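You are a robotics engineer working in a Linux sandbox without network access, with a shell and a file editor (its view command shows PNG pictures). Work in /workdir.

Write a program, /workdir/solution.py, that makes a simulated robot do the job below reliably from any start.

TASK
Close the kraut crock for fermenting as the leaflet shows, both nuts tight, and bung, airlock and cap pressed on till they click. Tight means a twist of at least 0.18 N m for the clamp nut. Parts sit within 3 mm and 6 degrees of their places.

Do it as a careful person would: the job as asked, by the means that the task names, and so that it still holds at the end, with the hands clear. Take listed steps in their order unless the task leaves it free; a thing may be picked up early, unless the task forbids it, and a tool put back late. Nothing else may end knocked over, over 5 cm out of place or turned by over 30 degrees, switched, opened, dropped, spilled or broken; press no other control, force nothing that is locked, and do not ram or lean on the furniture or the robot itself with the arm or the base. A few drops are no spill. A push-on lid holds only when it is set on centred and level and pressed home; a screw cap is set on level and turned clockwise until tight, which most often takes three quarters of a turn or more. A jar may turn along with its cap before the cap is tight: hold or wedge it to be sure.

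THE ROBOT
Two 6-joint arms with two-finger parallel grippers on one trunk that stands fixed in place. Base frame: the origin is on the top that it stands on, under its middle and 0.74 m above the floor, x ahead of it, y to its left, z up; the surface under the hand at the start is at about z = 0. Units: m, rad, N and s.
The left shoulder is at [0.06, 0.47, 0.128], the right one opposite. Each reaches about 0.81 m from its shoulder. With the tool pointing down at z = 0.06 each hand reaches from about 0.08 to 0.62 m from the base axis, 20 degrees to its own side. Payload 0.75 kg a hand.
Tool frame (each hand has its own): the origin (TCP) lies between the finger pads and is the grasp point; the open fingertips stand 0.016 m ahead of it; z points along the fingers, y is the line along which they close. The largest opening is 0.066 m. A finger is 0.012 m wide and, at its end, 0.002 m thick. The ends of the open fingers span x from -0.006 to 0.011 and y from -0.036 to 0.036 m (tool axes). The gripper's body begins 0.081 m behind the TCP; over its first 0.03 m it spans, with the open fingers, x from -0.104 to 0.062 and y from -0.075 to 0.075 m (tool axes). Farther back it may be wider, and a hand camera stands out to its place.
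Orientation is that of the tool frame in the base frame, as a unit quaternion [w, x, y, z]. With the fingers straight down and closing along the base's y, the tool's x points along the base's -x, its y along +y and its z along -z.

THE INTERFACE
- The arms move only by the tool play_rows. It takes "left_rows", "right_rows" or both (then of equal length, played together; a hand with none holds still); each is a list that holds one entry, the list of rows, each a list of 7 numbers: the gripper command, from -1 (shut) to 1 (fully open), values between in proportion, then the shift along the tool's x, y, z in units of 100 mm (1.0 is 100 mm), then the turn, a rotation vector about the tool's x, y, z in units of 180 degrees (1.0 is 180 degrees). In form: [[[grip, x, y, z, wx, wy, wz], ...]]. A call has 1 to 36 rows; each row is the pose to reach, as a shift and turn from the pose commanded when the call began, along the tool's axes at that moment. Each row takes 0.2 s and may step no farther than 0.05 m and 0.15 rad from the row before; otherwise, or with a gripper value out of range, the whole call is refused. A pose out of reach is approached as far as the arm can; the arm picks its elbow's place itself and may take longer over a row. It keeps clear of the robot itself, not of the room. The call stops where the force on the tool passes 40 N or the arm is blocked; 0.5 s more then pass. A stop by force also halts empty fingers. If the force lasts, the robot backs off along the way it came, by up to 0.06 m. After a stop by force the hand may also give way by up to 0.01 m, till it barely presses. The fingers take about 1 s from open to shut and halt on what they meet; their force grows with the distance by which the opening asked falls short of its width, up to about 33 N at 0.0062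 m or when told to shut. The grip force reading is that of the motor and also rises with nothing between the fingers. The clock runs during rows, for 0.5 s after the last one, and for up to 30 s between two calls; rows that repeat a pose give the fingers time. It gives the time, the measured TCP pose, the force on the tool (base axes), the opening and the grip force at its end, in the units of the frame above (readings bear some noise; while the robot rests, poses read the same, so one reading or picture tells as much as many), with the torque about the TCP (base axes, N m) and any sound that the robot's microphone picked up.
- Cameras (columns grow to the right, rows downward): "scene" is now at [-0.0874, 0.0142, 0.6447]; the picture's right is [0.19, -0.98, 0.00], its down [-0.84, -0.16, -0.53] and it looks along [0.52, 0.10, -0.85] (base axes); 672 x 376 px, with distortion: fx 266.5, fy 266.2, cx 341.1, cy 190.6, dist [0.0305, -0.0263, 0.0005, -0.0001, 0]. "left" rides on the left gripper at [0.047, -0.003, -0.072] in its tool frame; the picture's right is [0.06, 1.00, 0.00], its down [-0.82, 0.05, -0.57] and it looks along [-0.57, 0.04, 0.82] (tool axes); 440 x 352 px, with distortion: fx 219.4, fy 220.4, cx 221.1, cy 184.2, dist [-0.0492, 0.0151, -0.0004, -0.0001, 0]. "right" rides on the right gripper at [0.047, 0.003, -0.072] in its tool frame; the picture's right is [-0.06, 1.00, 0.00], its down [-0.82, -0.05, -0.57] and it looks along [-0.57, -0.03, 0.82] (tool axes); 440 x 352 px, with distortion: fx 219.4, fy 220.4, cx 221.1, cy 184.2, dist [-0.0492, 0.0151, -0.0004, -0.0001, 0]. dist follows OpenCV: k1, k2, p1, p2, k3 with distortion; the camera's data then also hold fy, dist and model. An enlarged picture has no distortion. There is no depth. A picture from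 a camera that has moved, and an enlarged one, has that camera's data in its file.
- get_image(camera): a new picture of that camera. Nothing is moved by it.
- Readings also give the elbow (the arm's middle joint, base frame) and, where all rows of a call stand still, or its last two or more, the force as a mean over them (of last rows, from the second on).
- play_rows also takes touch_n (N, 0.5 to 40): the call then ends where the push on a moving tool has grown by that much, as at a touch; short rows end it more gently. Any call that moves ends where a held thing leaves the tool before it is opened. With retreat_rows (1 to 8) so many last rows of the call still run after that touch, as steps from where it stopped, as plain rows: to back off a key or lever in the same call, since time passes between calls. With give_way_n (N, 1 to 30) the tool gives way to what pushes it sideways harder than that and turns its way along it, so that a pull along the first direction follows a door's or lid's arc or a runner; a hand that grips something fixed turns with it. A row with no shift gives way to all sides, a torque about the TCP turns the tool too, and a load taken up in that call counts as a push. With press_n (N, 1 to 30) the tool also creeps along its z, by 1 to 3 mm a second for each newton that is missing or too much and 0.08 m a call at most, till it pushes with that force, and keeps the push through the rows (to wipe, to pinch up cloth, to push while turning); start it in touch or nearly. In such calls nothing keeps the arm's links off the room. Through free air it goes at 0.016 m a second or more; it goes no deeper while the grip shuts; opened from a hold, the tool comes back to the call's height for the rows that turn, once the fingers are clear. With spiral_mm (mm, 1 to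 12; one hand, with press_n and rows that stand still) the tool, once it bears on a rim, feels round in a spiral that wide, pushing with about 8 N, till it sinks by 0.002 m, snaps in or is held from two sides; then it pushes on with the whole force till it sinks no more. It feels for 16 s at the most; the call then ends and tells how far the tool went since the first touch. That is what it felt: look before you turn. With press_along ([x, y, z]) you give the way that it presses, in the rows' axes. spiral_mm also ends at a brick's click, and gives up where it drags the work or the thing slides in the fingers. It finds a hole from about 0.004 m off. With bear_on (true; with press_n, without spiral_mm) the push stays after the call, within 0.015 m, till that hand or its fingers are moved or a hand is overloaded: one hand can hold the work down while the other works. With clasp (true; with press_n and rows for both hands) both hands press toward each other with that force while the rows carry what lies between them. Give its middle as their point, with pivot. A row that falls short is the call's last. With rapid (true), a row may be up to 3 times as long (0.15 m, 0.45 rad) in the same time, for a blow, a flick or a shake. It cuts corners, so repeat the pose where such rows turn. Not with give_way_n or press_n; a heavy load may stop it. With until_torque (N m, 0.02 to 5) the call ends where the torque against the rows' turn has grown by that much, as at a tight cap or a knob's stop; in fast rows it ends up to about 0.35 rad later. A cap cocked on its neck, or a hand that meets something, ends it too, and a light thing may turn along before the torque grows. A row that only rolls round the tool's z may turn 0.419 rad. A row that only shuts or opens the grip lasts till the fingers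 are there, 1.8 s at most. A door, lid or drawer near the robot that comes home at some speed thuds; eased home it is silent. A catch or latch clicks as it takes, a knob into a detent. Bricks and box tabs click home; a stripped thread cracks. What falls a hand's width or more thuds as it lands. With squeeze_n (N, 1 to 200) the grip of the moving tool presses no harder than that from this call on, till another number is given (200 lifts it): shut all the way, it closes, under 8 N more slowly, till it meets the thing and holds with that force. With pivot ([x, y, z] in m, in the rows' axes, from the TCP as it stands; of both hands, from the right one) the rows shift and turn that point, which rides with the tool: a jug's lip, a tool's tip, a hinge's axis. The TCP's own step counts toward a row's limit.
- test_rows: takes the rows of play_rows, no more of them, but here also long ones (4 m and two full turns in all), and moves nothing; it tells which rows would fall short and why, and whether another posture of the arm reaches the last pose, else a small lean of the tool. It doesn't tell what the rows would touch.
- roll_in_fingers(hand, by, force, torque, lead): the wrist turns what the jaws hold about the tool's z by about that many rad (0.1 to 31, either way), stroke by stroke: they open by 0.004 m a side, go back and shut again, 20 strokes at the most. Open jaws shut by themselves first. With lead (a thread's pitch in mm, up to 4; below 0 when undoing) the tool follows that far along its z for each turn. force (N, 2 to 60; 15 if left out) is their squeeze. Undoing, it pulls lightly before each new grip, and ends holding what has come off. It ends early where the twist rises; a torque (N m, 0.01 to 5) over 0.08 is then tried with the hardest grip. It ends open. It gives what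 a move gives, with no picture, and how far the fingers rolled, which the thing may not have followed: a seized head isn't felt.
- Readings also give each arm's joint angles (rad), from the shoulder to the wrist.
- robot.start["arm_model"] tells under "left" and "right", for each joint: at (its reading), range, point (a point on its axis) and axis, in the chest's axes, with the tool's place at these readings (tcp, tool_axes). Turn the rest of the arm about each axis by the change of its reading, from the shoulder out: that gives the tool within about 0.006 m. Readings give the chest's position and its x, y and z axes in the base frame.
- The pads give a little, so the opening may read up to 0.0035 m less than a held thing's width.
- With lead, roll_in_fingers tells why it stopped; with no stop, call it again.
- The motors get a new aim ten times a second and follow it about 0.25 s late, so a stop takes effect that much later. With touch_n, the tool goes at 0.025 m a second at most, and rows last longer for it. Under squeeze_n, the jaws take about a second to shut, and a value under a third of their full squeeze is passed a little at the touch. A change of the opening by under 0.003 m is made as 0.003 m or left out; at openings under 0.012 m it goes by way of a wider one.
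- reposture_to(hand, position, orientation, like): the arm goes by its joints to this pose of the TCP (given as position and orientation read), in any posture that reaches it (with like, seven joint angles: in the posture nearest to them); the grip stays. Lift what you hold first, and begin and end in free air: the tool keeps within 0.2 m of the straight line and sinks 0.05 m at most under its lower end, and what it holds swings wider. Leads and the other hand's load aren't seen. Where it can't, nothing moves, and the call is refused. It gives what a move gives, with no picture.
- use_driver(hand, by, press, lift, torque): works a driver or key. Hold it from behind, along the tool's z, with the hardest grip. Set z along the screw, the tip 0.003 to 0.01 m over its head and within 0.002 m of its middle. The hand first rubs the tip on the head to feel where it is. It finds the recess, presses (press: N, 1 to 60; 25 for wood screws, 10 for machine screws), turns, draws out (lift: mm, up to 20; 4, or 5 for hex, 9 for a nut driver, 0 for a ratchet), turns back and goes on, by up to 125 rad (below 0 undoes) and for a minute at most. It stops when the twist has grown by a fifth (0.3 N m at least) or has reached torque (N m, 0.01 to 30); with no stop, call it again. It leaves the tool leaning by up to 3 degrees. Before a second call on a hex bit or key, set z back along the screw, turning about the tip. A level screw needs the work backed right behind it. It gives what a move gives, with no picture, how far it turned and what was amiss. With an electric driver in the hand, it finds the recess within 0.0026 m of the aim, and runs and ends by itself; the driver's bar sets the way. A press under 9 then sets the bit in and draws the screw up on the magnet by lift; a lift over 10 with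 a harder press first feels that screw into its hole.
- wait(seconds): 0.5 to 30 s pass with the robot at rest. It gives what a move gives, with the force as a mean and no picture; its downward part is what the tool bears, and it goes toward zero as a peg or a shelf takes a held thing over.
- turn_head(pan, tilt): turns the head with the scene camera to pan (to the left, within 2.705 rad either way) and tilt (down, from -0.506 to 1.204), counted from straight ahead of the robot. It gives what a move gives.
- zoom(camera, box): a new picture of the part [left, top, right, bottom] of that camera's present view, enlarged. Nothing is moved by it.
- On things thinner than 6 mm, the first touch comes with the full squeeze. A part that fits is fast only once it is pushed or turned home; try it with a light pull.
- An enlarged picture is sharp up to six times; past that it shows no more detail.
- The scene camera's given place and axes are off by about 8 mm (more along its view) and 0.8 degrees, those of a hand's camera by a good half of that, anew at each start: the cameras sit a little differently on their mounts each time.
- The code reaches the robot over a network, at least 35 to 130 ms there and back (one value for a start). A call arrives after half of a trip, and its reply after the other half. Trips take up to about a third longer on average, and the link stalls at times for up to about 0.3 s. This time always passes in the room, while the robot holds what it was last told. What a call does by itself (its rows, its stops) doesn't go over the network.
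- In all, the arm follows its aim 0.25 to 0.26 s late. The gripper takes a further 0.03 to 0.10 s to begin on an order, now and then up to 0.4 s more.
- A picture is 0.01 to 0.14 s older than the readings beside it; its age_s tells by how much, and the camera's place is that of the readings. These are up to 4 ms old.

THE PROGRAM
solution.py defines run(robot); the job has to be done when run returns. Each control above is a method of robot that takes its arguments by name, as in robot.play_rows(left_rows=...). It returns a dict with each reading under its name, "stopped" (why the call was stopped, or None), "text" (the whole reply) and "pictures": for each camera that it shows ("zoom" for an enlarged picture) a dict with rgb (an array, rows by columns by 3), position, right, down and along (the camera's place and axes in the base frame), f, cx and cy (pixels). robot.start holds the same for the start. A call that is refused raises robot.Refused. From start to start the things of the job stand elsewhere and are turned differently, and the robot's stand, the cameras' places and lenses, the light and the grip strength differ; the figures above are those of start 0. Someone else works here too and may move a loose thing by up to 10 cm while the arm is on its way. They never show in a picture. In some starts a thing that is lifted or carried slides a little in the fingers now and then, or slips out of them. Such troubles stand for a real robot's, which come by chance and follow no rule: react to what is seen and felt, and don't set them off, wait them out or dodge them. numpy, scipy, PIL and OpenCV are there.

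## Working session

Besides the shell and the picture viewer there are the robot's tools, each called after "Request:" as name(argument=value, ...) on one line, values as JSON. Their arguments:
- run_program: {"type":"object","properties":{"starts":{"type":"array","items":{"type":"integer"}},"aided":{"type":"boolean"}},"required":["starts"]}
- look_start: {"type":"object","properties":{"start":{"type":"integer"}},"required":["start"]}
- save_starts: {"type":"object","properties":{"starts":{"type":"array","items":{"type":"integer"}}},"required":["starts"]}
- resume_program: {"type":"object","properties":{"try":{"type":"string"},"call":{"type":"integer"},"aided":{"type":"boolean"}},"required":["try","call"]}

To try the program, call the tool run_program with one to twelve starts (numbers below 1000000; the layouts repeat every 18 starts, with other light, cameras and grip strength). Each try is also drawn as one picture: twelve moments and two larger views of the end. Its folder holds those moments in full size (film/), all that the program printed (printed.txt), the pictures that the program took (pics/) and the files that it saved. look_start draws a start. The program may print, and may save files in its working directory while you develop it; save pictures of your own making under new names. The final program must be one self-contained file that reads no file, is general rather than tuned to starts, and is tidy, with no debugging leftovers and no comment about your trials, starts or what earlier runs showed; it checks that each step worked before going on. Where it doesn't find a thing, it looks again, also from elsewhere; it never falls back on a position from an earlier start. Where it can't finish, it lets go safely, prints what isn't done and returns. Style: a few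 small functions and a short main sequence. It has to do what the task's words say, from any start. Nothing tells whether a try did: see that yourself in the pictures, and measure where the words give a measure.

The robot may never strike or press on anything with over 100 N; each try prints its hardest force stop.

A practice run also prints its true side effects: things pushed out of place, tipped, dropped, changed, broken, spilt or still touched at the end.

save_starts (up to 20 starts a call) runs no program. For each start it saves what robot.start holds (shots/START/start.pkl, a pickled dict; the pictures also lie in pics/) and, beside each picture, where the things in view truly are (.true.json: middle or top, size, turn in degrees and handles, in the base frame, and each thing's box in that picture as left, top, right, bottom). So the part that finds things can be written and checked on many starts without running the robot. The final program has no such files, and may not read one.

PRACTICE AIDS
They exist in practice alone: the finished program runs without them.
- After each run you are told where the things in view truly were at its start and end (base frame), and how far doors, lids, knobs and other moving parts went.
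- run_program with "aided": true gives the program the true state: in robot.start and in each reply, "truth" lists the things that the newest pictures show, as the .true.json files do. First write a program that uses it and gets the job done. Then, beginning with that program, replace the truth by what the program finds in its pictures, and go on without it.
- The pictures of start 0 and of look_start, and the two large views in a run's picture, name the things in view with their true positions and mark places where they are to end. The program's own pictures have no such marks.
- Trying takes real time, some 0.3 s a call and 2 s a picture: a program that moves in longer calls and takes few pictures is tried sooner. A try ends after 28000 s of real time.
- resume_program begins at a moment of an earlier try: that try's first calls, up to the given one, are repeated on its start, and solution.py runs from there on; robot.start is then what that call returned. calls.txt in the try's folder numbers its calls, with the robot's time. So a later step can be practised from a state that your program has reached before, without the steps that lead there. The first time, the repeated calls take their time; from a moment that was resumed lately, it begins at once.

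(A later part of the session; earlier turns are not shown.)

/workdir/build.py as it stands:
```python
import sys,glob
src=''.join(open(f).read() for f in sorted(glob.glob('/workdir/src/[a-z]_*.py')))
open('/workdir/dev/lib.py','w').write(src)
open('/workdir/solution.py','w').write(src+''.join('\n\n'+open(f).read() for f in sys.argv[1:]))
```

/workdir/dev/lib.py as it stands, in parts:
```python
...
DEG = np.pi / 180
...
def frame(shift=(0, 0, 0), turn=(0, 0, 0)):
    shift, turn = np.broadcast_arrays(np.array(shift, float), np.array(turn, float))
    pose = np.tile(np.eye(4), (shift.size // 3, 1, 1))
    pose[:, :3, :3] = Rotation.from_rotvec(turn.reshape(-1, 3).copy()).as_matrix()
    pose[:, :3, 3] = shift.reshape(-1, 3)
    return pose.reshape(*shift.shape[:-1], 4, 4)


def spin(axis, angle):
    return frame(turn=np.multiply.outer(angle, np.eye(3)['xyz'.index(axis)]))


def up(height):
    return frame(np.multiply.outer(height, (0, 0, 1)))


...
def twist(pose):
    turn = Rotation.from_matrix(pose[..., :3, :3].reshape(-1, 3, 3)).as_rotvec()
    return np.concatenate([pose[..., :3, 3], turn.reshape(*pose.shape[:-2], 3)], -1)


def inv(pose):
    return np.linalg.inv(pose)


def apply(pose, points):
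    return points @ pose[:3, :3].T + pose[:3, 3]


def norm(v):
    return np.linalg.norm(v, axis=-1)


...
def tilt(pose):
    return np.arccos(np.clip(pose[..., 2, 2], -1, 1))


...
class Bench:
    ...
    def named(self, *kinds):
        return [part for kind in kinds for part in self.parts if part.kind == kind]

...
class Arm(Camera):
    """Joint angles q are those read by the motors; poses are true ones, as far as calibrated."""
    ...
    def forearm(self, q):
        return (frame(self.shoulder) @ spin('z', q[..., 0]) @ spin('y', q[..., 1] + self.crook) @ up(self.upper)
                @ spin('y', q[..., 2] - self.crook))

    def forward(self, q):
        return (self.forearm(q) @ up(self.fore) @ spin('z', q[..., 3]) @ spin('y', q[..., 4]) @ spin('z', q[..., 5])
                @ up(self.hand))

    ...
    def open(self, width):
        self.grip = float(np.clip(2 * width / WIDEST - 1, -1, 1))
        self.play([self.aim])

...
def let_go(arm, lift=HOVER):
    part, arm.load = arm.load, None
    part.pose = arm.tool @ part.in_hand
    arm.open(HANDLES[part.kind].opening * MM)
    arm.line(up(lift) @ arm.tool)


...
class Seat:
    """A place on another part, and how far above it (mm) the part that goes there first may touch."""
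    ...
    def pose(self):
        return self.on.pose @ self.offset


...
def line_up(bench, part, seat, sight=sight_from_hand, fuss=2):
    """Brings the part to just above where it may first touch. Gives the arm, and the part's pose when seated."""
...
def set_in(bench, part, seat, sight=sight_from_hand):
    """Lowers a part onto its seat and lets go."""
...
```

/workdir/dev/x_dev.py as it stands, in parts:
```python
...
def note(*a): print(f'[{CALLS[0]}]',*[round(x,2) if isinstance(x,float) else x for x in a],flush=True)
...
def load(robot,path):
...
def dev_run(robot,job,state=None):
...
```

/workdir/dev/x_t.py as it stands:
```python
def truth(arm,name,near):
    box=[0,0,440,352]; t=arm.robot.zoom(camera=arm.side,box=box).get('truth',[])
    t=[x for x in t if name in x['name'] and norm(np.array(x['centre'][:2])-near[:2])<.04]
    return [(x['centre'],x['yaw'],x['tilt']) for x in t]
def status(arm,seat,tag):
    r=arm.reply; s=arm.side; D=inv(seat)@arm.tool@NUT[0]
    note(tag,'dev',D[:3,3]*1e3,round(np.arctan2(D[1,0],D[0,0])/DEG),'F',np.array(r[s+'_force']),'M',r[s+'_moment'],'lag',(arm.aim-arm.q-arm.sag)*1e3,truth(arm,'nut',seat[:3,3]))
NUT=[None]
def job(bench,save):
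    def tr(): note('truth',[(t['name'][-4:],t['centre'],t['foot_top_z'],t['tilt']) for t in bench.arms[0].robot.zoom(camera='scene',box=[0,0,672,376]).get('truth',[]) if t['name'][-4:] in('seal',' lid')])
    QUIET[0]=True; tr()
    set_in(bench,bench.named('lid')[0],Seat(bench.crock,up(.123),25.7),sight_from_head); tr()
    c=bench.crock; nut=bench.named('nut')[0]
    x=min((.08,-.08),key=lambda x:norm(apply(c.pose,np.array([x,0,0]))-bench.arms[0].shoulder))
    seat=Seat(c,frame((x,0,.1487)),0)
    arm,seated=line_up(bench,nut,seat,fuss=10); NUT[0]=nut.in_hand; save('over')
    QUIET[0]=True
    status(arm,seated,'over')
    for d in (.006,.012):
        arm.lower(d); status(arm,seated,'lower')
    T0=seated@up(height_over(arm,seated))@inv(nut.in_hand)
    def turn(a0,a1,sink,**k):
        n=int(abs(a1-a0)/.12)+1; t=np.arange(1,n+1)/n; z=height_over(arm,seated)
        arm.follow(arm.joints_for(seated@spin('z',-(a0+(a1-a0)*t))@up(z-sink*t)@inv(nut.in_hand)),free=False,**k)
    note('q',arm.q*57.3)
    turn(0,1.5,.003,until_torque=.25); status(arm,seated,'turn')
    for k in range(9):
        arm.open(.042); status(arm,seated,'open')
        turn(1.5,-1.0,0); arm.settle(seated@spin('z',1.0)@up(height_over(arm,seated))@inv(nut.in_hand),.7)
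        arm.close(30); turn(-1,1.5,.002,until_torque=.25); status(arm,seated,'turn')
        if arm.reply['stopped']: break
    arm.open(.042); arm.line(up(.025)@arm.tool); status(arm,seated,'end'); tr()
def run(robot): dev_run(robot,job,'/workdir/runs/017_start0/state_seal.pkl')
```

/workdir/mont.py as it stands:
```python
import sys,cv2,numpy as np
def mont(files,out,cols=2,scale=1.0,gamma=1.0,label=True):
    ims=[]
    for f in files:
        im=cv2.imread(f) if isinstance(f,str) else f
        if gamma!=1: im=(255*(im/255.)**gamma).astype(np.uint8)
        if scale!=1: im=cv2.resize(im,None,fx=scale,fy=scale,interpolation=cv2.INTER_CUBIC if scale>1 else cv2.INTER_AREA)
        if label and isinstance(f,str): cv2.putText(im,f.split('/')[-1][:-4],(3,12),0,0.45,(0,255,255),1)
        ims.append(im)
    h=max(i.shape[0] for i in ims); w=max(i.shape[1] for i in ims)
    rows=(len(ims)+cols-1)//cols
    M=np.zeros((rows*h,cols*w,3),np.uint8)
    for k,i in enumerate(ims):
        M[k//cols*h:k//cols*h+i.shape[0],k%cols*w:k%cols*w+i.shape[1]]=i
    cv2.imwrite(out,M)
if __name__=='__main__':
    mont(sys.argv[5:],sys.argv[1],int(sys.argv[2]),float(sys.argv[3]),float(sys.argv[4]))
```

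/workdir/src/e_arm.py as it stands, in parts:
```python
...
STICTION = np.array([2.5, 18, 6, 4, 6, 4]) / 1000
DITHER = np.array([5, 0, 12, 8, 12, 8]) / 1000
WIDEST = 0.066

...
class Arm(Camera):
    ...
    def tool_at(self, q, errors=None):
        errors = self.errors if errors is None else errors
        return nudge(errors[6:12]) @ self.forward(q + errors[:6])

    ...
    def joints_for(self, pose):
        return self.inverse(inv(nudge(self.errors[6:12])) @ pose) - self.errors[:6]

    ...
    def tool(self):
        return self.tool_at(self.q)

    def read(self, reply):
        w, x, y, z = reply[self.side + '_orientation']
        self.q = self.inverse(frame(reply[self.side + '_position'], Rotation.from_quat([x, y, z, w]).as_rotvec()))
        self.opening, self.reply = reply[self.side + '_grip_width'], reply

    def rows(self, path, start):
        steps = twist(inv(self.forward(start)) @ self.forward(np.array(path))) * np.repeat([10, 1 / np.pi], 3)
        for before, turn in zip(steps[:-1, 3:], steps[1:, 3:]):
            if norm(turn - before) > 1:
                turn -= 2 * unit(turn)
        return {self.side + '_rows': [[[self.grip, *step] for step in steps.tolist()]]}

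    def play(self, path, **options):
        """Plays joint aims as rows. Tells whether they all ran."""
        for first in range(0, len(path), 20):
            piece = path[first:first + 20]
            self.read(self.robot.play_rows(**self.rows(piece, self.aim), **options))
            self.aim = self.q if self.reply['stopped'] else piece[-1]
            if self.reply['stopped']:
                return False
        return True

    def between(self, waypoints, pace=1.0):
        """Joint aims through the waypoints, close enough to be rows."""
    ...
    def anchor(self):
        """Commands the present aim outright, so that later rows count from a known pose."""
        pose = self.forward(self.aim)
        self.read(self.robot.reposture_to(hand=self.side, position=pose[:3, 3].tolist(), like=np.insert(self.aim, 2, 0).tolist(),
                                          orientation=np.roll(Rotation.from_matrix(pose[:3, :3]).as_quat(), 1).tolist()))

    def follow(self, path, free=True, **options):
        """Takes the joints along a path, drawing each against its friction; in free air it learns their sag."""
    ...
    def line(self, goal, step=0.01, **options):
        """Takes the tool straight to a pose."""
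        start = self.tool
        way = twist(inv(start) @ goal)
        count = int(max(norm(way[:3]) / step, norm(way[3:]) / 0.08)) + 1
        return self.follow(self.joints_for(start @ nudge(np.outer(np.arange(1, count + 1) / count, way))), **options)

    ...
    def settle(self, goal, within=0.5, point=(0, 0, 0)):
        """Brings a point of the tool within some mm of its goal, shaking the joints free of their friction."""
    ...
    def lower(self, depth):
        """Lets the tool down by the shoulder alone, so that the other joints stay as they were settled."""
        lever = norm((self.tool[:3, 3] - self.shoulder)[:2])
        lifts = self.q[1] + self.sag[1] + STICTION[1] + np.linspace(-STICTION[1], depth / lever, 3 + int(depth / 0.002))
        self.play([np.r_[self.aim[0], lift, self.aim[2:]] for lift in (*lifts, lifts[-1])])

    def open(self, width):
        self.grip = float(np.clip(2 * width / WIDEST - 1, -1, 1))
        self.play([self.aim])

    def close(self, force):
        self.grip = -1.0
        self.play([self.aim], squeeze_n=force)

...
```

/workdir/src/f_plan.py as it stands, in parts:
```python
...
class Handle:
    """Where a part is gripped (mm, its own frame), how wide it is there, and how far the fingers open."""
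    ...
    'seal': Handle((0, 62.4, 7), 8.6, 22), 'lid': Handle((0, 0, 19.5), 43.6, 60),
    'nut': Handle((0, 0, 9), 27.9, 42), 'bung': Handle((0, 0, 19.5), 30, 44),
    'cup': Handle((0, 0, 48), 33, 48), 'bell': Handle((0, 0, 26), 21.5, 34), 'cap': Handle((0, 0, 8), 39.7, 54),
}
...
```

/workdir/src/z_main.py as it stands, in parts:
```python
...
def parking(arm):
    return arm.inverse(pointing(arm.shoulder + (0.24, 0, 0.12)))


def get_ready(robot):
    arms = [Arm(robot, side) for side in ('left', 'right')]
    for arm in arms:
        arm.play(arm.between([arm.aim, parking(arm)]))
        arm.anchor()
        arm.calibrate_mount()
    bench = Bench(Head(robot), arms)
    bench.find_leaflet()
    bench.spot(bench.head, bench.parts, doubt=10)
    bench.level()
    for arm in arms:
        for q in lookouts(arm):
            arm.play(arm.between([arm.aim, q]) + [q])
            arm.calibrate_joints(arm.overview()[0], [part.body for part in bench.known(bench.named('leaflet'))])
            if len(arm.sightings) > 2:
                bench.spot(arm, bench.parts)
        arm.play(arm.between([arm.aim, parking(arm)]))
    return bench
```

```bash
cd /workdir && head -14 runs/021_start0/printed.txt
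```

```text
[165] truth [('seal', [0.301, 0.114, 0.122], [0.115, 0.129], 2), (' lid', [0.376, -0.151, 0.013], [0.0, 0.026], 0)]
[216] height 1.81 [-0.2 -0.1  1.8  0.   0.3  0.4]
[219] truth [('seal', [0.299, 0.114, 0.119], [0.115, 0.123], 0), (' lid', [0.298, 0.113, 0.136], [0.123, 0.149], 0)]
[261] == saved over
[262] over dev [ 0.1 -0.3  3.5] 0 F [ 0.4 -0.3  0.2] M [0.06, 0.16, -0.01] lag [-1.2  1.9  0.5  3.1 -3.2  1.6] [([0.318, 0.192, 0.162], 58.0, 1)]
[264] lower dev [ 0.1 -0.5 -2. ] 0 F [-1.9  3.3  2.7] M [0.06, 0.12, -0.01] lag [-1.5 18.7  0.9  3.6 -4.1  0.8] [([0.318, 0.192, 0.157], 58.0, 2)]
[266] lower dev [ -0.6  -1.7 -10.2] 0 F [-5.5  6.5  4.5] M [-0.43, -0.09, 0.01] lag [ 0.2 27.1  1.   0.5  0.8  2.3] [([0.319, 0.191, 0.148], 58.0, 0)]
[266] q [-45.9   6.8  94.7  -3.5  80.   -3.8]
[268] turn dev [ -2.9   1.6 -10.3] -86 F [  7.9 -12.3   4. ] M [0.35, 0.38, 0.05] lag [  2.8 -10.7   6.7  10.   -5.5   1.8] [([0.319, 0.191, 0.148], -28.0, 0)]
[270] open dev [ -1.7   0.8 -10.4] -86 F [ 7.  -7.8  2.4] M [0.05, 0.11, 0.0] lag [  2.6 -11.    6.5   3.5  -5.2   3. ] [([0.319, 0.191, 0.148], -28.0, 0)]
[276] turn dev [ -1.5   0.  -10.4] -86 F [ 11.9 -13.6   3.2] M [0.49, 0.4, 0.02] lag [  0.1 -14.1   5.8   5.5  -2.    2.8] [([0.32, 0.191, 0.148], -174.0, 0)]
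[278] open dev [ -1.1  -0.1 -10.3] -86 F [ 8.2 -7.8  0.9] M [0.04, -0.08, -0.02] lag [ -0.  -13.2   4.7   3.6  -1.2   3.1] [([0.32, 0.191, 0.148], -174.0, 0)]
[284] turn dev [ 0.1 -1.4 -9.9] -86 F [ 12.1 -11.9   0.8] M [0.25, 0.25, 0.07] lag [ -1.9 -19.8  13.3  -0.9 -10.2   4.3] [([0.321, 0.191, 0.147], 41.0, 0)]
[286] open dev [ -0.1  -0.3 -10.4] -86 F [ 12.5 -12.4   2.8] M [0.19, 0.27, 0.01] lag [  0.2 -17.3   8.4  -0.9  -7.7   6.4] [([0.321, 0.191, 0.147], 41.0, 0)]
```

```bash
cd /workdir && cat > tmp/k2.py <<'E'
import sys; sys.path.insert(0,'dev')
from util import *
np.set_printoptions(precision=2)
ms=[m for r in sys.argv[1:] for m in pickle.load(open(glob.glob(f'runs/{r}*/log.pkl')[0],'rb'))['moves']]
for side in('left','right'):
    a=Arm(Fake,side)
    mm=[m for m in ms if m.get('side')==side and m['call']>30]
    q=np.array([m['q'] for m in mm]); aim=np.array([m['aim'] for m in mm]); W=np.array([np.r_[m['reply'].get(side+'_mean force',m['reply'][side+'_force']),m['reply'][side+'_moment']] for m in mm])
    tau=[]
    for qq,w in zip(q,W):
        T=a.forward(qq); D=a.forward(qq+np.eye(6)*1e-6)
        J=np.c_[(D[:,:3,3]-T[:3,3])*1e6,twist(D@inv(T))[:,3:]*1e6]; tau.append(-J@w)
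    tau=np.array(tau); lag=aim-q
    T=a.forward(q); E=a.forearm(q); r=lambda P:norm(P[:,:2,3]-a.shoulder[:2])
    for j in range(6):
        X=np.c_[lag[:,j],np.ones(len(q))]
        if j in(1,2,4): X=np.c_[X,r(T),r(E),r(a.forearm(q)@up(a.fore))]
        c=np.linalg.lstsq(X,tau[:,j],None)[0]; print(side,j,len(q),c,'res %.2f sd %.2f'%((X@c-tau[:,j]).std(),tau[:,j].std()),'lag sd %.1f'%(lag[:,j].std()*1e3))
    print('sag',np.array([m['sag'] for m in mm])[::12].T*1e3)
E
python3 tmp/k2.py 017 019 021
```

```text
left 0 211 [64.56 -0.07] res 0.42 sd 0.45 lag sd 2.3
left 1 211 [47.54  1.72 -0.41  4.81 -3.  ] res 1.81 sd 1.96 lag sd 15.4
left 2 211 [313.09   0.77  22.05  -9.61 -15.64] res 2.23 sd 3.30 lag sd 7.8
left 3 211 [9.22 0.  ] res 0.19 sd 0.19 lag sd 2.9
left 4 211 [-72.55   0.51   8.53  -8.86  -5.8 ] res 2.12 sd 2.21 lag sd 5.9
left 5 211 [ 1.91 -0.  ] res 0.03 sd 0.04 lag sd 4.9
sag [[  0.74   0.28  -0.5   -0.5    1.37  -0.13   1.37   1.47   2.36   0.44   1.78  -0.55  -0.4    0.12   0.12   0.12   0.12   0.12]
 [-24.26 -23.78 -26.53 -24.6  -24.38 -29.7  -22.18 -25.24 -19.19 -25.3  -22.03 -14.56 -19.02 -17.94 -17.94 -17.94 -17.94 -17.94]
 [ -4.1   -3.93  -6.95 -10.91  -4.79  -1.63  -8.91  -1.83  -6.25  -4.19  -5.73  -4.21 -16.91  -5.71  -5.71  -5.71  -5.71  -5.71]
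 [ -0.8   -2.59   1.56   1.56  -0.23  -2.89  -0.23   3.11   0.11  -2.68  -0.6    0.46  -5.12  -3.    -3.    -3.    -3.    -3.  ]
 [ -4.01   1.54  -2.72   0.43  -2.02  -1.09   0.69  -2.66  -0.78   1.16   3.28  -1.11   9.66   1.56   1.56   1.56   1.56   1.56]
 [  2.33   0.67  -1.45   1.92  -0.92  -0.79  -0.92  -2.56  -2.92   5.59  -0.99  -2.     2.31  -0.88  -0.88  -0.88  -0.88  -0.88]]
right 0 42 [41.23  0.04] res 0.28 sd 0.29 lag sd 2.0
right 1 42 [  96.98    5.48  135.01   59.67 -168.55] res 1.17 sd 2.10 lag sd 16.1
right 2 42 [ 243.55   15.23 -118.21  121.78   36.27] res 1.27 sd 2.56 lag sd 6.8
right 3 42 [17.76 -0.03] res 0.15 sd 0.16 lag sd 2.1
right 4 42 [ -13.52    6.63   64.12   58.62 -103.83] res 1.26 sd 1.46 lag sd 4.0
right 5 42 [5.3 0. ] res 0.04 sd 0.04 lag sd 3.0
sag [[  0.     0.4    0.41  -0.51]
 [-14.   -28.41 -25.02 -26.25]
 [ -6.    -2.83  -8.1   -8.49]
 [  0.    -2.    -0.27   1.17]
 [  0.    -0.1    2.28  -3.02]
 [  0.    -0.95  -2.08  -3.01]]
```

```bash
cd /workdir && cat > tmp/k3.py <<'E'
import sys; sys.path.insert(0,'dev')
from util import *
np.set_printoptions(precision=2)
ms=[m for r in sys.argv[1:] for m in pickle.load(open(glob.glob(f'runs/{r}*/log.pkl')[0],'rb'))['moves']]
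side='left'; a=Arm(Fake,side)
mm=[m for m in ms if m.get('side')==side and m['call']>30 and m['reply']['left_grasp_force']<5]
q=np.array([m['q'] for m in mm]); aim=np.array([m['aim'] for m in mm]); W=np.array([np.r_[m['reply'].get(side+'_mean force',m['reply'][side+'_force']),m['reply'][side+'_moment']] for m in mm])
Js=[]
for qq in q:
    T=a.forward(qq); D=a.forward(qq+np.eye(6)*1e-6); Js.append(np.c_[(D[:,:3,3]-T[:3,3])*1e6,twist(D@inv(T))[:,3:]*1e6])
Js=np.array(Js); lag=aim-q
print(len(q),[k for k in mm[-1]['reply'] if k.startswith('left')])
for name,P in dict(full=inv(Js)[:,:3],pos=np.linalg.pinv(Js[:,:,:3]),first3=np.concatenate([inv(Js[:,:3,:3]),np.zeros((len(q),3,3))],2),
   damp=inv(Js.transpose(0,2,1)@Js+np.eye(6)*1e-3)[:,:3]@Js.transpose(0,2,1),damp2=inv(Js.transpose(0,2,1)@Js+np.eye(6)*1e-2)[:,:3]@Js.transpose(0,2,1)).items():
    X=np.concatenate([-P*lag[:,None,:],P,P[:,:,1:3]*norm(a.forward(q)[:,:2,3]-a.shoulder[:2])[:,None,None]],2).reshape(-1,14); y=W[:,:3].ravel()
    c=np.linalg.lstsq(X,y,None)[0]; print(name,c,(X@c-y).reshape(-1,3).std(0),W[:,:3].std(0))
for m,l,w in list(zip(mm,lag,W))[-30:]: print(m['call'],m['rows'],(l*1e3).round(0),w)
E
python3 tmp/k3.py 017 019 021
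```

```text
97 ['left_position', 'left_orientation', 'left_force', 'left_moment', 'left_grip_width', 'left_grasp_force', 'left_joint angles', 'left_elbow', "left joints allow a turn about the tool's z of"]
full [  19.04   94.66   97.48  475.19  -86.07 -101.2    -6.05   -0.88   -2.38    9.7    -2.29    6.58   -7.15   -2.58] [4.46 4.88 3.46] [ 7.8  10.47  4.89]
pos [ 8.50e+01  1.48e+02  6.18e+02  3.27e+02  3.71e+02  2.46e+11 -5.94e-01  5.54e-02  6.03e-01  1.27e+00 -5.74e-02  7.22e+09 -6.74e+00 -1.42e+01] [4.45 5.51 4.7 ] [ 7.8  10.47  4.89]
first3 [ 15.17 127.17 176.88   0.     0.    -0.     0.11  -0.52  -1.96   0.     0.     0.    -5.74  -0.5 ] [4.86 5.89 4.63] [ 7.8  10.47  4.89]
damp [ 32.06 116.32 130.83 377.56 -91.95 -94.53  -5.79  -0.68  -2.01   9.26  -2.07   6.3   -8.23  -3.35] [4.41 4.94 2.94] [ 7.8  10.47  4.89]
damp2 [  86.59  201.24  282.07    6.96 -117.26  -69.96   -4.06    0.19   -0.25    6.65   -1.05    4.42  -12.08   -7.42] [4.87 6.12 2.68] [ 7.8  10.47  4.89]
280 22 [  2. -35.   1.  -4.  -4.  -4.] [ 11.2  -12.     2.5    0.26   0.18  -0.07]
285 1 [  0. -35.   3.  -4.  -6.   5.] [ 12.08 -11.53   2.39   0.19   0.27   0.01]
288 22 [  1. -37.   2.  -2.  -4.  -1.] [ 12.8  -11.6    2.6    0.21   0.31  -0.04]
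289 15 [ -1. -18.  -6.  -2.  -0.  -0.] [ 4.   -3.4   0.6   0.08 -0.03 -0.05]
294 1 [ -1. -32.   1.   1.  -1.   1.] [ 10.86 -10.15   2.26   0.05  -0.08   0.04]
297 22 [  1. -37.   3.  -0.  -6.  -8.] [ 8.   -8.5  -0.3   0.12  0.01 -0.06]
298 15 [ -0. -18.  -7.   0.  -4.  -0.] [-5.3   4.8  -5.6  -0.16 -0.03  0.02]
299 15 [ -1. -16.  -6.   2.  -1.   1.] [-2.2   1.4  -2.3  -0.15 -0.05  0.  ]
304 1 [ -2. -35.   4.  -3.  -4.   7.] [ 10.72 -10.47   0.88  -0.18  -0.29  -0.01]
307 22 [  2. -31.  -3.  -3.   0.  -4.] [ 12.1  -12.5    3.6    0.31   0.24  -0.09]
308 15 [  0. -19.  -5.   0.  -2.   1.] [ 0.7   0.4  -1.4  -0.12 -0.03 -0.01]
309 15 [  2. -16.  -7.  -0.  -1.  -0.] [-3.3   1.8  -3.   -0.14 -0.01  0.04]
310 15 [ -1. -18.  -4.   1.  -3.  -1.] [ 1.4  -1.3   0.    0.11  0.23 -0.01]
315 1 [ -4. -34.   1.   2.  -2.  -2.] [ 11.44 -10.62   1.61  -0.14  -0.21   0.  ]
318 22 [  2. -35.  -0.  -1.  -2.  -7.] [ 12.2  -13.4    3.1    0.35   0.19  -0.09]
319 15 [  1. -18.  -4.  -0.  -6.   1.] [ 1.6  -1.8   0.5   0.09  0.21  0.01]
320 15 [  0. -17.  -6.   0.  -0.   0.] [-0.3  -0.4  -0.8  -0.06  0.    0.  ]
325 1 [ -2. -36.   5.  -3.  -4.   5.] [ 11.24 -10.44   2.31   0.02  -0.06   0.07]
328 22 [ -2. -35.   0.   4.  -4. -10.] [ 11.1  -10.8    2.     0.19   0.17  -0.07]
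333 1 [ -2. -31.  -2.  -3.   3.   5.] [ 11.65 -11.07   1.83   0.12   0.01   0.01]
336 22 [  2. -37.   4.  -2.  -6.  -5.] [ 12.1  -13.2    3.2    0.3    0.2   -0.09]
337 15 [  1. -16.  -6.  -0.  -2.   3.] [ 0.7   0.    0.    0.04  0.15 -0.03]
338 15 [ -1. -18.  -4.   0.  -1.   1.] [ 4.7  -4.2   2.1   0.22  0.25 -0.06]
343 1 [ -3. -33.  -1.  -1.   3.  -0.] [ 12.73 -11.63   2.64   0.07   0.02  -0.02]
346 22 [  2. -35.   2.  -1.  -4.  -3.] [ 11.9  -11.9    3.3    0.14   0.21  -0.05]
347 15 [ -0. -18.  -8.   1.   1.  -1.] [-0.1  -0.9  -2.   -0.12 -0.04  0.06]
348 15 [  0. -16. -10.   2.   3.  -2.] [-1.2   0.8  -3.   -0.13 -0.13  0.06]
349 15 [  2. -19.  -6.  -1.   1.   2.] [ 3.4  -1.1   0.1  -0.01  0.09 -0.02]
354 1 [  1. -33.  -1.  -2.   2.   5.] [ 12.5  -11.57   2.43   0.14   0.02   0.04]
355 4 [  1. -32. -21.  -3.   9.   4.] [ 0.    0.2  -8.6  -0.25 -0.35 -0.01]
```

```bash
cd /workdir && python3 - <<'E'
p='src/e_arm.py'; s=open(p).read()
s=s.replace("WIDEST = 0.066","STIFFNESS = np.array([200, 150, 280, 120, 120, 20])\nWIDEST = 0.066")
s=s.replace('''    def open(self, width):''','''    def press(self, goal, force, point):
        """Aims at a pose and so far beyond it that a point of the tool presses straight down with a force."""
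        q = self.joints_for(goal)
        heights = (self.tool_at(q + np.eye(7, 6, -1) * 1e-4) @ np.r_[point, 1])[:, 2]
        torques = force * (heights[0] - heights[1:]) * 1e4
        aim = q + self.sag + torques / STIFFNESS + STICTION * np.tanh(torques)
        return self.play(self.between([self.aim, aim], 0.1) + [aim] * 2)

    def open(self, width):''')
open(p,'w').write(s)
p='src/f_plan.py'; s=open(p).read()
s=s.replace("'nut': Handle((0, 0, 9)","'nut': Handle((-2, 0, 9)").replace("'bell': Handle((0, 0, 26), 21.5, 34)","'bell': Handle((0, 0, 27), 21.5, 34)")
open(p,'w').write(s)
p='dev/x_t.py'; s=open(p).read()
s=s[:s.index('def status')]+'''def status(arm,seat,tag):
    r=arm.reply; s=arm.side; D=inv(seat)@arm.tool@NUT[0]
    note(tag,D[:3,3]*1e3,round(np.arctan2(D[1,0],D[0,0])/DEG),'F',np.array(r.get(s+'_mean force',r[s+'_force'])),'M',r[s+'_moment'],r[s+'_grasp_force'],'lag',((arm.aim-arm.q-arm.sag)*1e3).round().astype(int),truth(arm,NUT[1],seat[:3,3]))
NUT=[None,'nut']
def nuts(bench,save):
    c=bench.crock; nut=bench.named('nut')[0]
    x=min((.08,-.08),key=lambda x:norm(apply(c.pose,np.array([x,0,0]))-bench.arms[0].shoulder))
    seat=Seat(c,frame((x,0,.1487)),0)
    arm,seated=line_up(bench,nut,seat,fuss=10); NUT[0]=nut.in_hand
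    arm.lower(.014); status(arm,seated,'lower')
    for k in range(3):
        r=arm.robot.roll_in_fingers(hand=arm.side,by=31,lead=1.0,torque=.2); arm.read(r); arm.aim=arm.q; print(r['text'].split('clock')[0],r['text'].split('head pan')[1][20:],r['clock']); status(arm,seated,'rolled')
        if r['fingers rolled']<29: break
    arm.grip=.3; arm.line(up(.02)@arm.tool); arm.anchor()
    def turn(a0,a1,z,**k):
        n=int(abs(a1-a0)/.1)+1; t=np.arange(1,n+1)/n
        arm.follow(arm.joints_for(seated@spin('z',-(a0+(a1-a0)*t))@up(z)@inv(nut.in_hand)),free=False,**k)
    D=inv(seated)@arm.tool@nut.in_hand; a=-np.arctan2(D[1,0],D[0,0]); turn(a,0,.005); z=-.0135
    for f in (4,8,14,22,40):
        arm.line(seated@up(z)@inv(nut.in_hand)); arm.settle(seated@up(z)@inv(nut.in_hand),.7); arm.close(f)
        for a in (0,.4): turn(a,a+.4,z); status(arm,seated,f'turn{f}')
        arm.open(.042); turn(.8,0,z)
    let_go(arm); nut.pose=seat.pose@up(-.0137); nut.fitted=True
def push(bench,kind,seat):
    part=bench.named(kind)[0]; QUIET[0]=False
    arm,seated=line_up(bench,part,seat); NUT[:]=part.in_hand,kind; QUIET[0]=True
    status(arm,seated,kind); note('lean',180-tilt(arm.tool)/DEG)
    arm.lower(.010); status(arm,seated,'lower'); n=len(MOVES)
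    for f in (0,5,10,15,20,25,30):
        if not arm.press(seated@inv(part.in_hand),f,part.in_hand[:3,3]): break
        status(arm,seated,f'press{f}')
        if 'click' in arm.reply['text']: break
    arm.line(arm.tool,free=False)
    let_go(arm); status(arm,seated,'end'); part.pose,part.fitted=seat.pose,True
def job(bench,save):
    QUIET[0]=True
    lid=bench.named('lid')[0]
    set_in(bench,lid,Seat(bench.crock,up(.123),25.7),sight_from_head)
    nuts(bench,save)
    push(bench,'bung',Seat(lid,up(.0135),12.2))
    push(bench,'cup',Seat(bench.named('bung')[0],up(.004),19.2))
def run(robot): dev_run(robot,job,'/workdir/runs/017_start0/state_seal.pkl')
'''
open(p,'w').write(s)
E
python3 build.py dev/x_dev.py dev/x_t.py && python3 -c "import solution"
```

```text
(no output)
```

Request:
resume_program(try="017_start0", call=164, aided=true)

```text
start 0: the program ran to its end; ended at 561 s after 103 calls; force stops 0; side effects: none; picture: runs/022_start0/film.png
truly, at the start (base frame, m): kraut crock middle [0.299, 0.114, 0.075], turned -105.0 degrees; pressing grid middle [0.235, 0.333, 0.019], turned 171.0 degrees; weight stone middle [0.457, 0.386, 0.016], turned -103.0 degrees; weight stone middle [0.472, 0.165, 0.016], turned 37.0 degrees; rubber seal middle [0.405, 0.564, 0.004], turned 166.0 degrees; crock lid middle [0.376, -0.151, 0.013], turned -91.0 degrees; airlock bell middle [0.497, 0.054, 0.015], turned -60.0 degrees; clamp nut middle [0.069, 0.177, 0.008], turned -13.0 degrees; clamp nut middle [0.422, 0.051, 0.008], turned 4.0 degrees; rubber bung middle [0.267, -0.229, 0.012], turned -174.0 degrees; airlock cup middle [0.155, 0.061, 0.017], turned -36.0 degrees; dust cap middle [0.149, -0.288, 0.006], turned -39.0 degrees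; airlock holder middle [0.235, -0.07, 0.012], turned -90.0 degrees; kraut crock leaflet middle [0.644, 0.1, 0.133], turned -90.0 degrees
truly, at the end (base frame, m): kraut crock middle [0.299, 0.114, 0.075], turned -105.0 degrees; pressing grid middle [0.299, 0.114, 0.094], turned 156.0 degrees; weight stone middle [0.273, 0.121, 0.094], turned 77.0 degrees; weight stone middle [0.329, 0.104, 0.094], turned -105.0 degrees; rubber seal middle [0.3, 0.114, 0.121], turned 99.0 degrees; crock lid middle [0.298, 0.114, 0.138], turned -105.0 degrees; airlock bell middle [0.497, 0.054, 0.015], turned -60.0 degrees; clamp nut middle [0.319, 0.191, 0.148], turned 109.0 degrees; clamp nut middle [0.422, 0.051, 0.008], turned 4.0 degrees; rubber bung middle [0.267, -0.229, 0.012], turned -174.0 degrees; airlock cup middle [0.155, 0.061, 0.017], turned -36.0 degrees; dust cap middle [0.149, -0.288, 0.006], turned -39.0 degrees; airlock holder middle [0.235, -0.07, 0.012], turned -90.0 degrees; kraut crock leaflet middle [0.644, 0.1, 0.133], turned -90.0 degrees
[217] height 1.68 [-0.1  0.1  1.7  0.   0.1  0.1]
[262] lower [-0.2 -2.2 -9.8] 0 F [-1.5  0.9  3.4] M [0.06, 0.07, -0.02] 33.2 lag [ 3 20  3  0  5 -2] [([0.32, 0.191, 0.15], 21.0, 3)]
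 
fingers rolled: 4.747
strokes: 7 555.3
[264] rolled [ -3.8   2.6 -11.2] -165 F [1.4 0.1 3.9] M [0.1, 0.0, 0.0] 0.1 lag [ 4 20  7 -1  0 -2] [([0.319, 0.191, 0.148], 109.0, 0)]
[267] EXC olution.py", line 686, in follow
    done = self.play([*aims, aims[-1]], **options)
  File "solution.py", line 1210, in g
    r=f(*a,**k); after(r,*a,**k); return r
  File "solution.py", line 650, in play
    self.read(self.robot.play_rows(**self.rows(piece, self.aim), **options))
              ~~~~~~~~~~~~~~~~~~~~^^^^^^^^^^^^^^^^^^^^^^^^^^^^^^^^^^^^^^^^^
  File "solution.py", line 1198, in g
    CALLS[0]+=1; r=f(**k)
                   ~^^^^^
           ~~~~~~~~~~~~^^
Refused: row 1 steps farther than a row can; nothing moved

[267] == saved exc
```

```bash
cd /workdir && head -c 3800 $(ls -d runs/* | tail -1)/printed.txt
```

```text
[217] height 1.68 [-0.1  0.1  1.7  0.   0.1  0.1]
[262] lower [-0.2 -2.2 -9.8] 0 F [-1.5  0.9  3.4] M [0.06, 0.07, -0.02] 33.2 lag [ 3 20  3  0  5 -2] [([0.32, 0.191, 0.15], 21.0, 3)]
 
fingers rolled: 4.747
strokes: 7 555.3
[264] rolled [ -3.8   2.6 -11.2] -165 F [1.4 0.1 3.9] M [0.1, 0.0, 0.0] 0.1 lag [ 4 20  7 -1  0 -2] [([0.319, 0.191, 0.148], 109.0, 0)]
[267] EXC olution.py", line 686, in follow
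    done = self.play([*aims, aims[-1]], **options)
  File "solution.py", line 1210, in g
    r=f(*a,**k); after(r,*a,**k); return r
  File "solution.py", line 650, in play
    self.read(self.robot.play_rows(**self.rows(piece, self.aim), **options))
              ~~~~~~~~~~~~~~~~~~~~^^^^^^^^^^^^^^^^^^^^^^^^^^^^^^^^^^^^^^^^^
  File "solution.py", line 1198, in g
    CALLS[0]+=1; r=f(**k)
                   ~^^^^^
           ~~~~~~~~~~~~^^
Refused: row 1 steps farther than a row can; nothing moved

[267] == saved exc
```

```bash
cd /workdir && rm -f tmp/a.png; python3 dev/view.py 017 2 2.2 104 157
```

```text
(no output)
```

View /workdir/tmp/a.png

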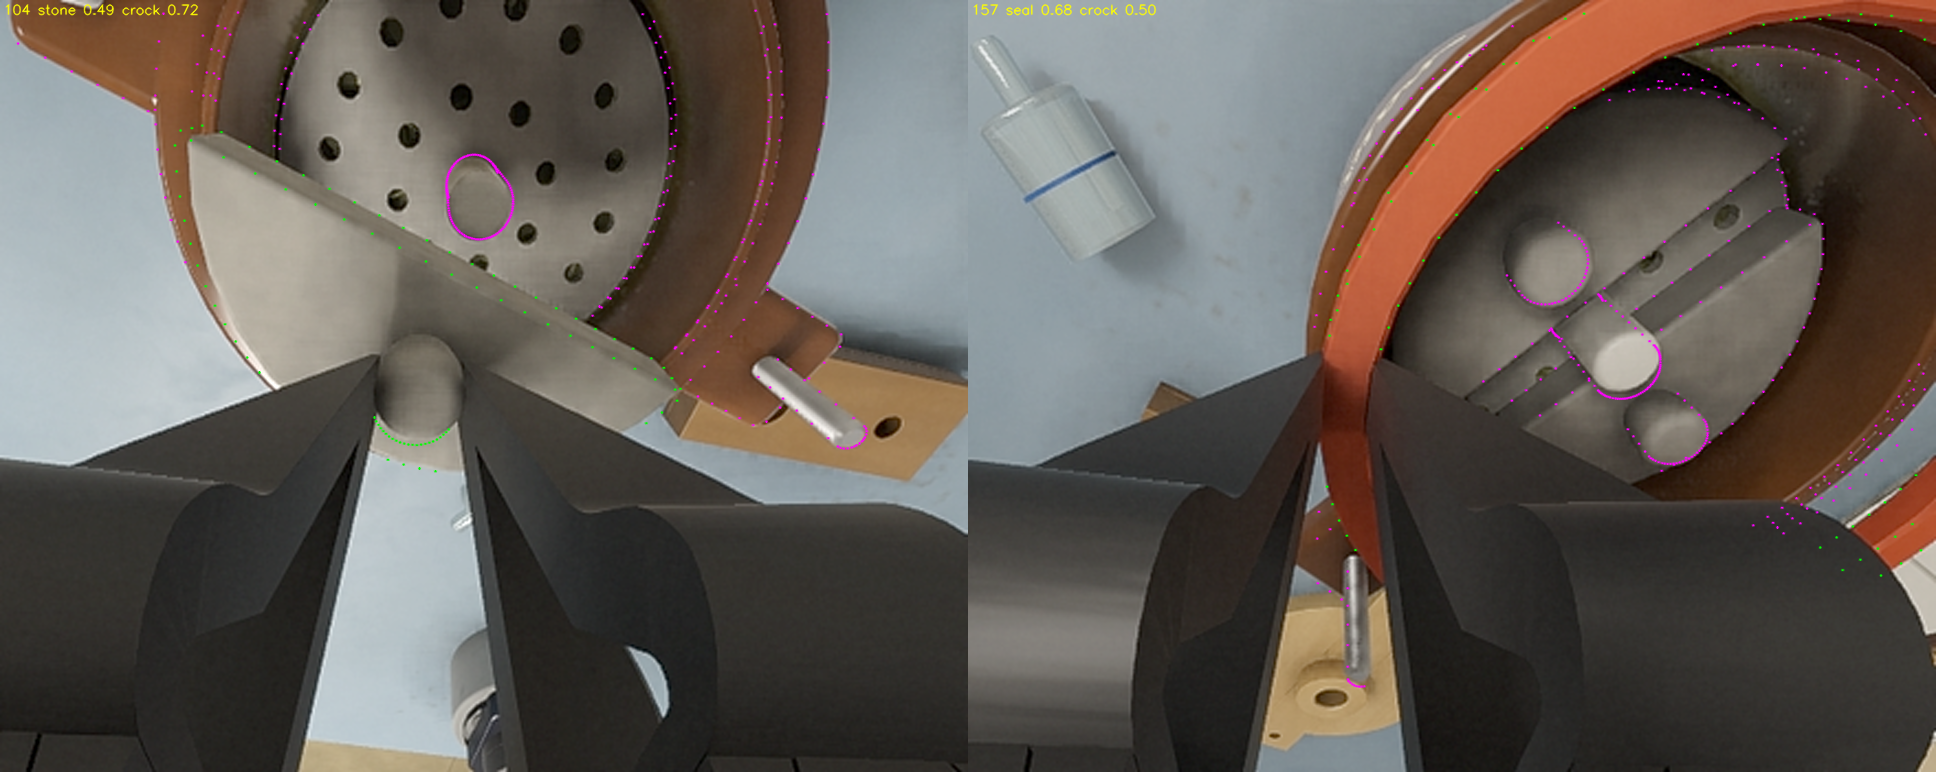

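```bash
cd /workdir && python3 - <<'E'
p='src/e_arm.py'; s=open(p).read()
s=s.replace('''        """Plays joint aims as rows. Tells whether they all ran."""
''','''        """Plays joint aims as rows. Tells whether they all ran."""
        path = self.between([self.aim, *path])
''')
open(p,'w').write(s)
p='src/z_main.py'; s=open(p).read()
s=s.replace("arm.play(arm.between([arm.aim, parking(arm)]))","arm.play([parking(arm)])").replace("arm.play(arm.between([arm.aim, q]) + [q])","arm.play([q, q])")
open(p,'w').write(s)
p='dev/x_t.py'; s=open(p).read()
a=s.index('    for k in range(3):\n        r=arm.robot.roll'); b=s.index('    let_go(arm); nut.pose')
s=s[:a]+'''    def turn(a0,a1,z,**k):
        n=int(abs(a1-a0)/.11)+1; t=np.arange(1,n+1)/n
        arm.follow(arm.joints_for(seated@spin('z',-(a0+(a1-a0)*t))@up(z)@inv(nut.in_hand)),free=False,**k)
    a=-arm.q[5]; turn(0,1,-.013); arm.open(.042); last=1; z=-.010
    A=[x for x in np.arange(-6,6,.1) if abs(arm.joints_for(seated@spin('z',-x)@inv(nut.in_hand))[5])<.06 and abs(x)<3.2][0]
    def stroke(f,a0,a1,tag):
        nonlocal last
        turn(last,A+a0,z); arm.settle(seated@spin('z',-A-a0)@up(z)@inv(nut.in_hand),.8); arm.close(f); turn(A+a0,A+a1,z); last=A+a1; status(arm,seated,tag); arm.open(.042)
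    for k in range(14):
        stroke(6,-2.5,2.5,'s'); z=max(z-.0007,-.0145)
        if MOVES[-2]['reply'][arm.side+'_moment'][2]>.11: break
    for f in (6,10,15,22,40): stroke(f,0,.6,f'turn{f}')
'''+s[b:]
s=s.replace("state_seal.pkl","state_seal.pkl").replace("    nuts(bench,save)\n","    arm=bench.arms[0]; nuts(bench,save)\n")
open(p,'w').write(s)
E
python3 build.py dev/x_dev.py dev/x_t.py && python3 -c "import solution"
```

```text
(no output)
```

Request:
resume_program(try="017_start0", call=164, aided=true)

```text
start 0: the program ran to its end; ended at 1123 s after 320 calls; force stops 0; side effects: kc bung is still touched; picture: runs/023_start0/film.png
truly, at the start (base frame, m): kraut crock middle [0.299, 0.114, 0.075], turned -105.0 degrees; pressing grid middle [0.235, 0.333, 0.019], turned 171.0 degrees; weight stone middle [0.457, 0.386, 0.016], turned -103.0 degrees; weight stone middle [0.472, 0.165, 0.016], turned 37.0 degrees; rubber seal middle [0.405, 0.564, 0.004], turned 166.0 degrees; crock lid middle [0.376, -0.151, 0.013], turned -91.0 degrees; airlock bell middle [0.497, 0.054, 0.015], turned -60.0 degrees; clamp nut middle [0.069, 0.177, 0.008], turned -13.0 degrees; clamp nut middle [0.422, 0.051, 0.008], turned 4.0 degrees; rubber bung middle [0.267, -0.229, 0.012], turned -174.0 degrees; airlock cup middle [0.155, 0.061, 0.017], turned -36.0 degrees; dust cap middle [0.149, -0.288, 0.006], turned -39.0 degrees; airlock holder middle [0.235, -0.07, 0.012], turned -90.0 degrees; kraut crock leaflet middle [0.644, 0.1, 0.133], turned -90.0 degrees
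truly, at the end (base frame, m): kraut crock middle [0.316, 0.124, 0.075], turned -128.0 degrees; pressing grid middle [0.316, 0.124, 0.094], turned 132.0 degrees; weight stone middle [0.294, 0.142, 0.094], turned 54.0 degrees; weight stone middle [0.339, 0.105, 0.094], turned -128.0 degrees; rubber seal middle [0.316, 0.124, 0.119], turned 76.0 degrees; crock lid middle [0.315, 0.125, 0.136], turned -128.0 degrees; airlock bell middle [0.497, 0.054, 0.015], turned -60.0 degrees; clamp nut middle [0.365, 0.186, 0.147], turned -130.0 degrees; clamp nut middle [0.422, 0.051, 0.008], turned 4.0 degrees; rubber bung middle [0.266, -0.228, 0.012], turned -174.0 degrees; airlock cup middle [0.155, 0.061, 0.017], turned -36.0 degrees; dust cap middle [0.149, -0.288, 0.006], turned -39.0 degrees; airlock holder middle [0.235, -0.07, 0.012], turned -90.0 degrees
 0.06] 6.2 lag [ 0 19 -7 -7  7 10] [([0.318, 0.194, 0.148], 44.0, 0)]
[284] STOP stopped in row 13 (left hand): the held thing left the tool; the commanded pose is now the measured one
[285] s [-4.2 -0.9 -8.9] 65 F [-2.7  1.1 -1.2] M [-0.09, -0.19, 0.04] 24.5 lag [ 0 21  6 -3  3  1] [([0.335, 0.195, 0.148], 64.0, 0)]
[302] s [  0.5   2.2 -11.9] -143 F [-9.6  9.8 -4.6] M [-0.01, 0.07, 0.03] 0.0 lag [  2  21 -12  -8   5  11] [([0.364, 0.187, 0.148], 172.0, 0)]
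[315] s [  1.    2.  -11.8] -143 F [-8.1  6.7 -1.7] M [0.02, 0.08, 0.06] 5.0 lag [ 1 21 -9 -5  3  7] [([0.364, 0.187, 0.148], 137.0, 0)]
[329] s [  0.8   2.7 -13.1] -143 F [-8.8  9.9 -3.5] M [0.03, 0.14, 0.03] 1.1 lag [  2  22 -12  -7   4   5] [([0.364, 0.187, 0.148], 99.0, 0)]
[343] s [  0.9   2.5 -14.2] -143 F [-10.9  10.   -4.3] M [-0.02, 0.09, 0.04] 9.2 lag [  2  19 -10  -7   2   9] [([0.364, 0.187, 0.148], 69.0, 0)]
[357] s [  1.2   2.7 -14.4] -143 F [-9.8 10.6 -4.1] M [0.04, 0.17, 0.04] 0.2 lag [ -1  22 -11  -8   3   2] [([0.364, 0.187, 0.148], 8.0, 0)]
[368] s [  1.3   2.7 -14.3] -143 F [-8.5 10.1 -2.9] M [0.07, 0.14, 0.07] 3.9 lag [  1  22 -11  -7   2  10] []
[380] s [  0.9   2.2 -14.8] -143 F [-11.6   9.2  -5.2] M [-0.04, -0.18, -0.01] 1.7 lag [ 1 20 -9 -5  2  6] []
[392] s [  0.6   2.  -14.8] -143 F [-9.3  9.6 -4.2] M [-0.04, 0.11, 0.05] 0.2 lag [  1  21 -11  -6   5   9] []
[406] s [  0.4   2.2 -14.1] -143 F [-11.   11.3  -4.1] M [-0.14, -0.08, 0.06] 0.0 lag [ 0 22 -9 -5  1  6] []
[420] s [  1.4   2.8 -14.4] -143 F [-10.3  10.2  -4. ] M [0.03, 0.11, 0.05] 0.0 lag [  0  21 -10  -5   1   7] []
[430] s [  0.6   2.2 -14.7] -143 F [-10.    9.7  -4.5] M [-0.04, 0.09, 0.03] 0.5 lag [  0  22 -12  -6   5   4] []
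[441] s [  1.6   2.  -14.3] -143 F [-9.4  8.7 -3.6] M [0.0, 0.13, 0.05] 0.0 lag [ 1 20 -8 -7  2  8] []
[449] turn6 [  0.6   0.5 -14.5] -35 F [-6.1  5.4 -2.9] M [-0.22, -0.12, 0.08] 0.2 lag [ 0 19 -7 -4  6  3] []
[454] turn10 [  0.5  -0.5 -14.2] -35 F [ 3.2 -4.8 -0.6] M [-0.18, -0.22, 0.04] 25.5 lag [ 1  1  0 -3  9  0] []
[459] turn15 [  1.3   0.2 -14.4] -34 F [-0.3 -1.2  3. ] M [-0.02, -0.11, 0.01] 1.5 lag [ 0 19 -1 -2  8  2] []
[464] turn22 [  1.5  -0.4 -14.2] -35 F [-3.8  2.6 -0.2] M [-0.15, -0.25, 0.02] 5.1 lag [ 2 20 -7 -5 11  2] []
[469] turn40 [  0.8  -1.1 -14.8] -35 F [ 4.6 -5.5  0.6] M [-0.18, -0.27, 0.05] 24.0 lag [-1 -1  7 -1  5 -2] []
[479]   see bung 0.82 [ 0.9 -0.1 -0.4  0.  -0.   0.1]
[484] EXC (Trouble('missed the bung'), ['push', 'line_up', 'fetch', 'pick'])
[484] == saved exc
```

```bash
cd /workdir && head -c -1900 $(ls -d runs/* | tail -1)/printed.txt
```

```text
[216] height 3.01 [-2.2 -0.6  3.  -0.2  0.2  0.3]
[261] lower [ 1.  -0.9 -6.5] 0 F [-2.2  2.5  3.6] M [0.03, 0.07, 0.04] 32.8 lag [-1 29 -6 -1  3 -2] [([0.32, 0.19, 0.15], 10.0, 1)]
[275] s [ 2.3  0.7 -9.8] -143 F [-10.7  10.3   0.3] M [-0.23, -0.29, 0.06] 6.2 lag [ 0 19 -7 -7  7 10] [([0.318, 0.194, 0.148], 44.0, 0)]
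[284] STOP stopped in row 13 (left hand): the held thing left the tool; the commanded pose is now the measured one
[285] s [-4.2 -0.9 -8.9] 65 F [-2.7  1.1 -1.2] M [-0.09, -0.19, 0.04] 24.5 lag [ 0 21  6 -3  3  1] [([0.335, 0.195, 0.148], 64.0, 0)]
[302] s [  0.5   2.2 -11.9] -143 F [-9.6  9.8 -4.6] M [-0.01, 0.07, 0.03] 0.0 lag [  2  21 -12  -8   5  11] [([0.364, 0.187, 0.148], 172.0, 0)]
[315] s [  1.    2.  -11.8] -143 F [-8.1  6.7 -1.7] M [0.02, 0.08, 0.06] 5.0 lag [ 1 21 -9 -5  3  7] [([0.364, 0.187, 0.148], 137.0, 0)]
```

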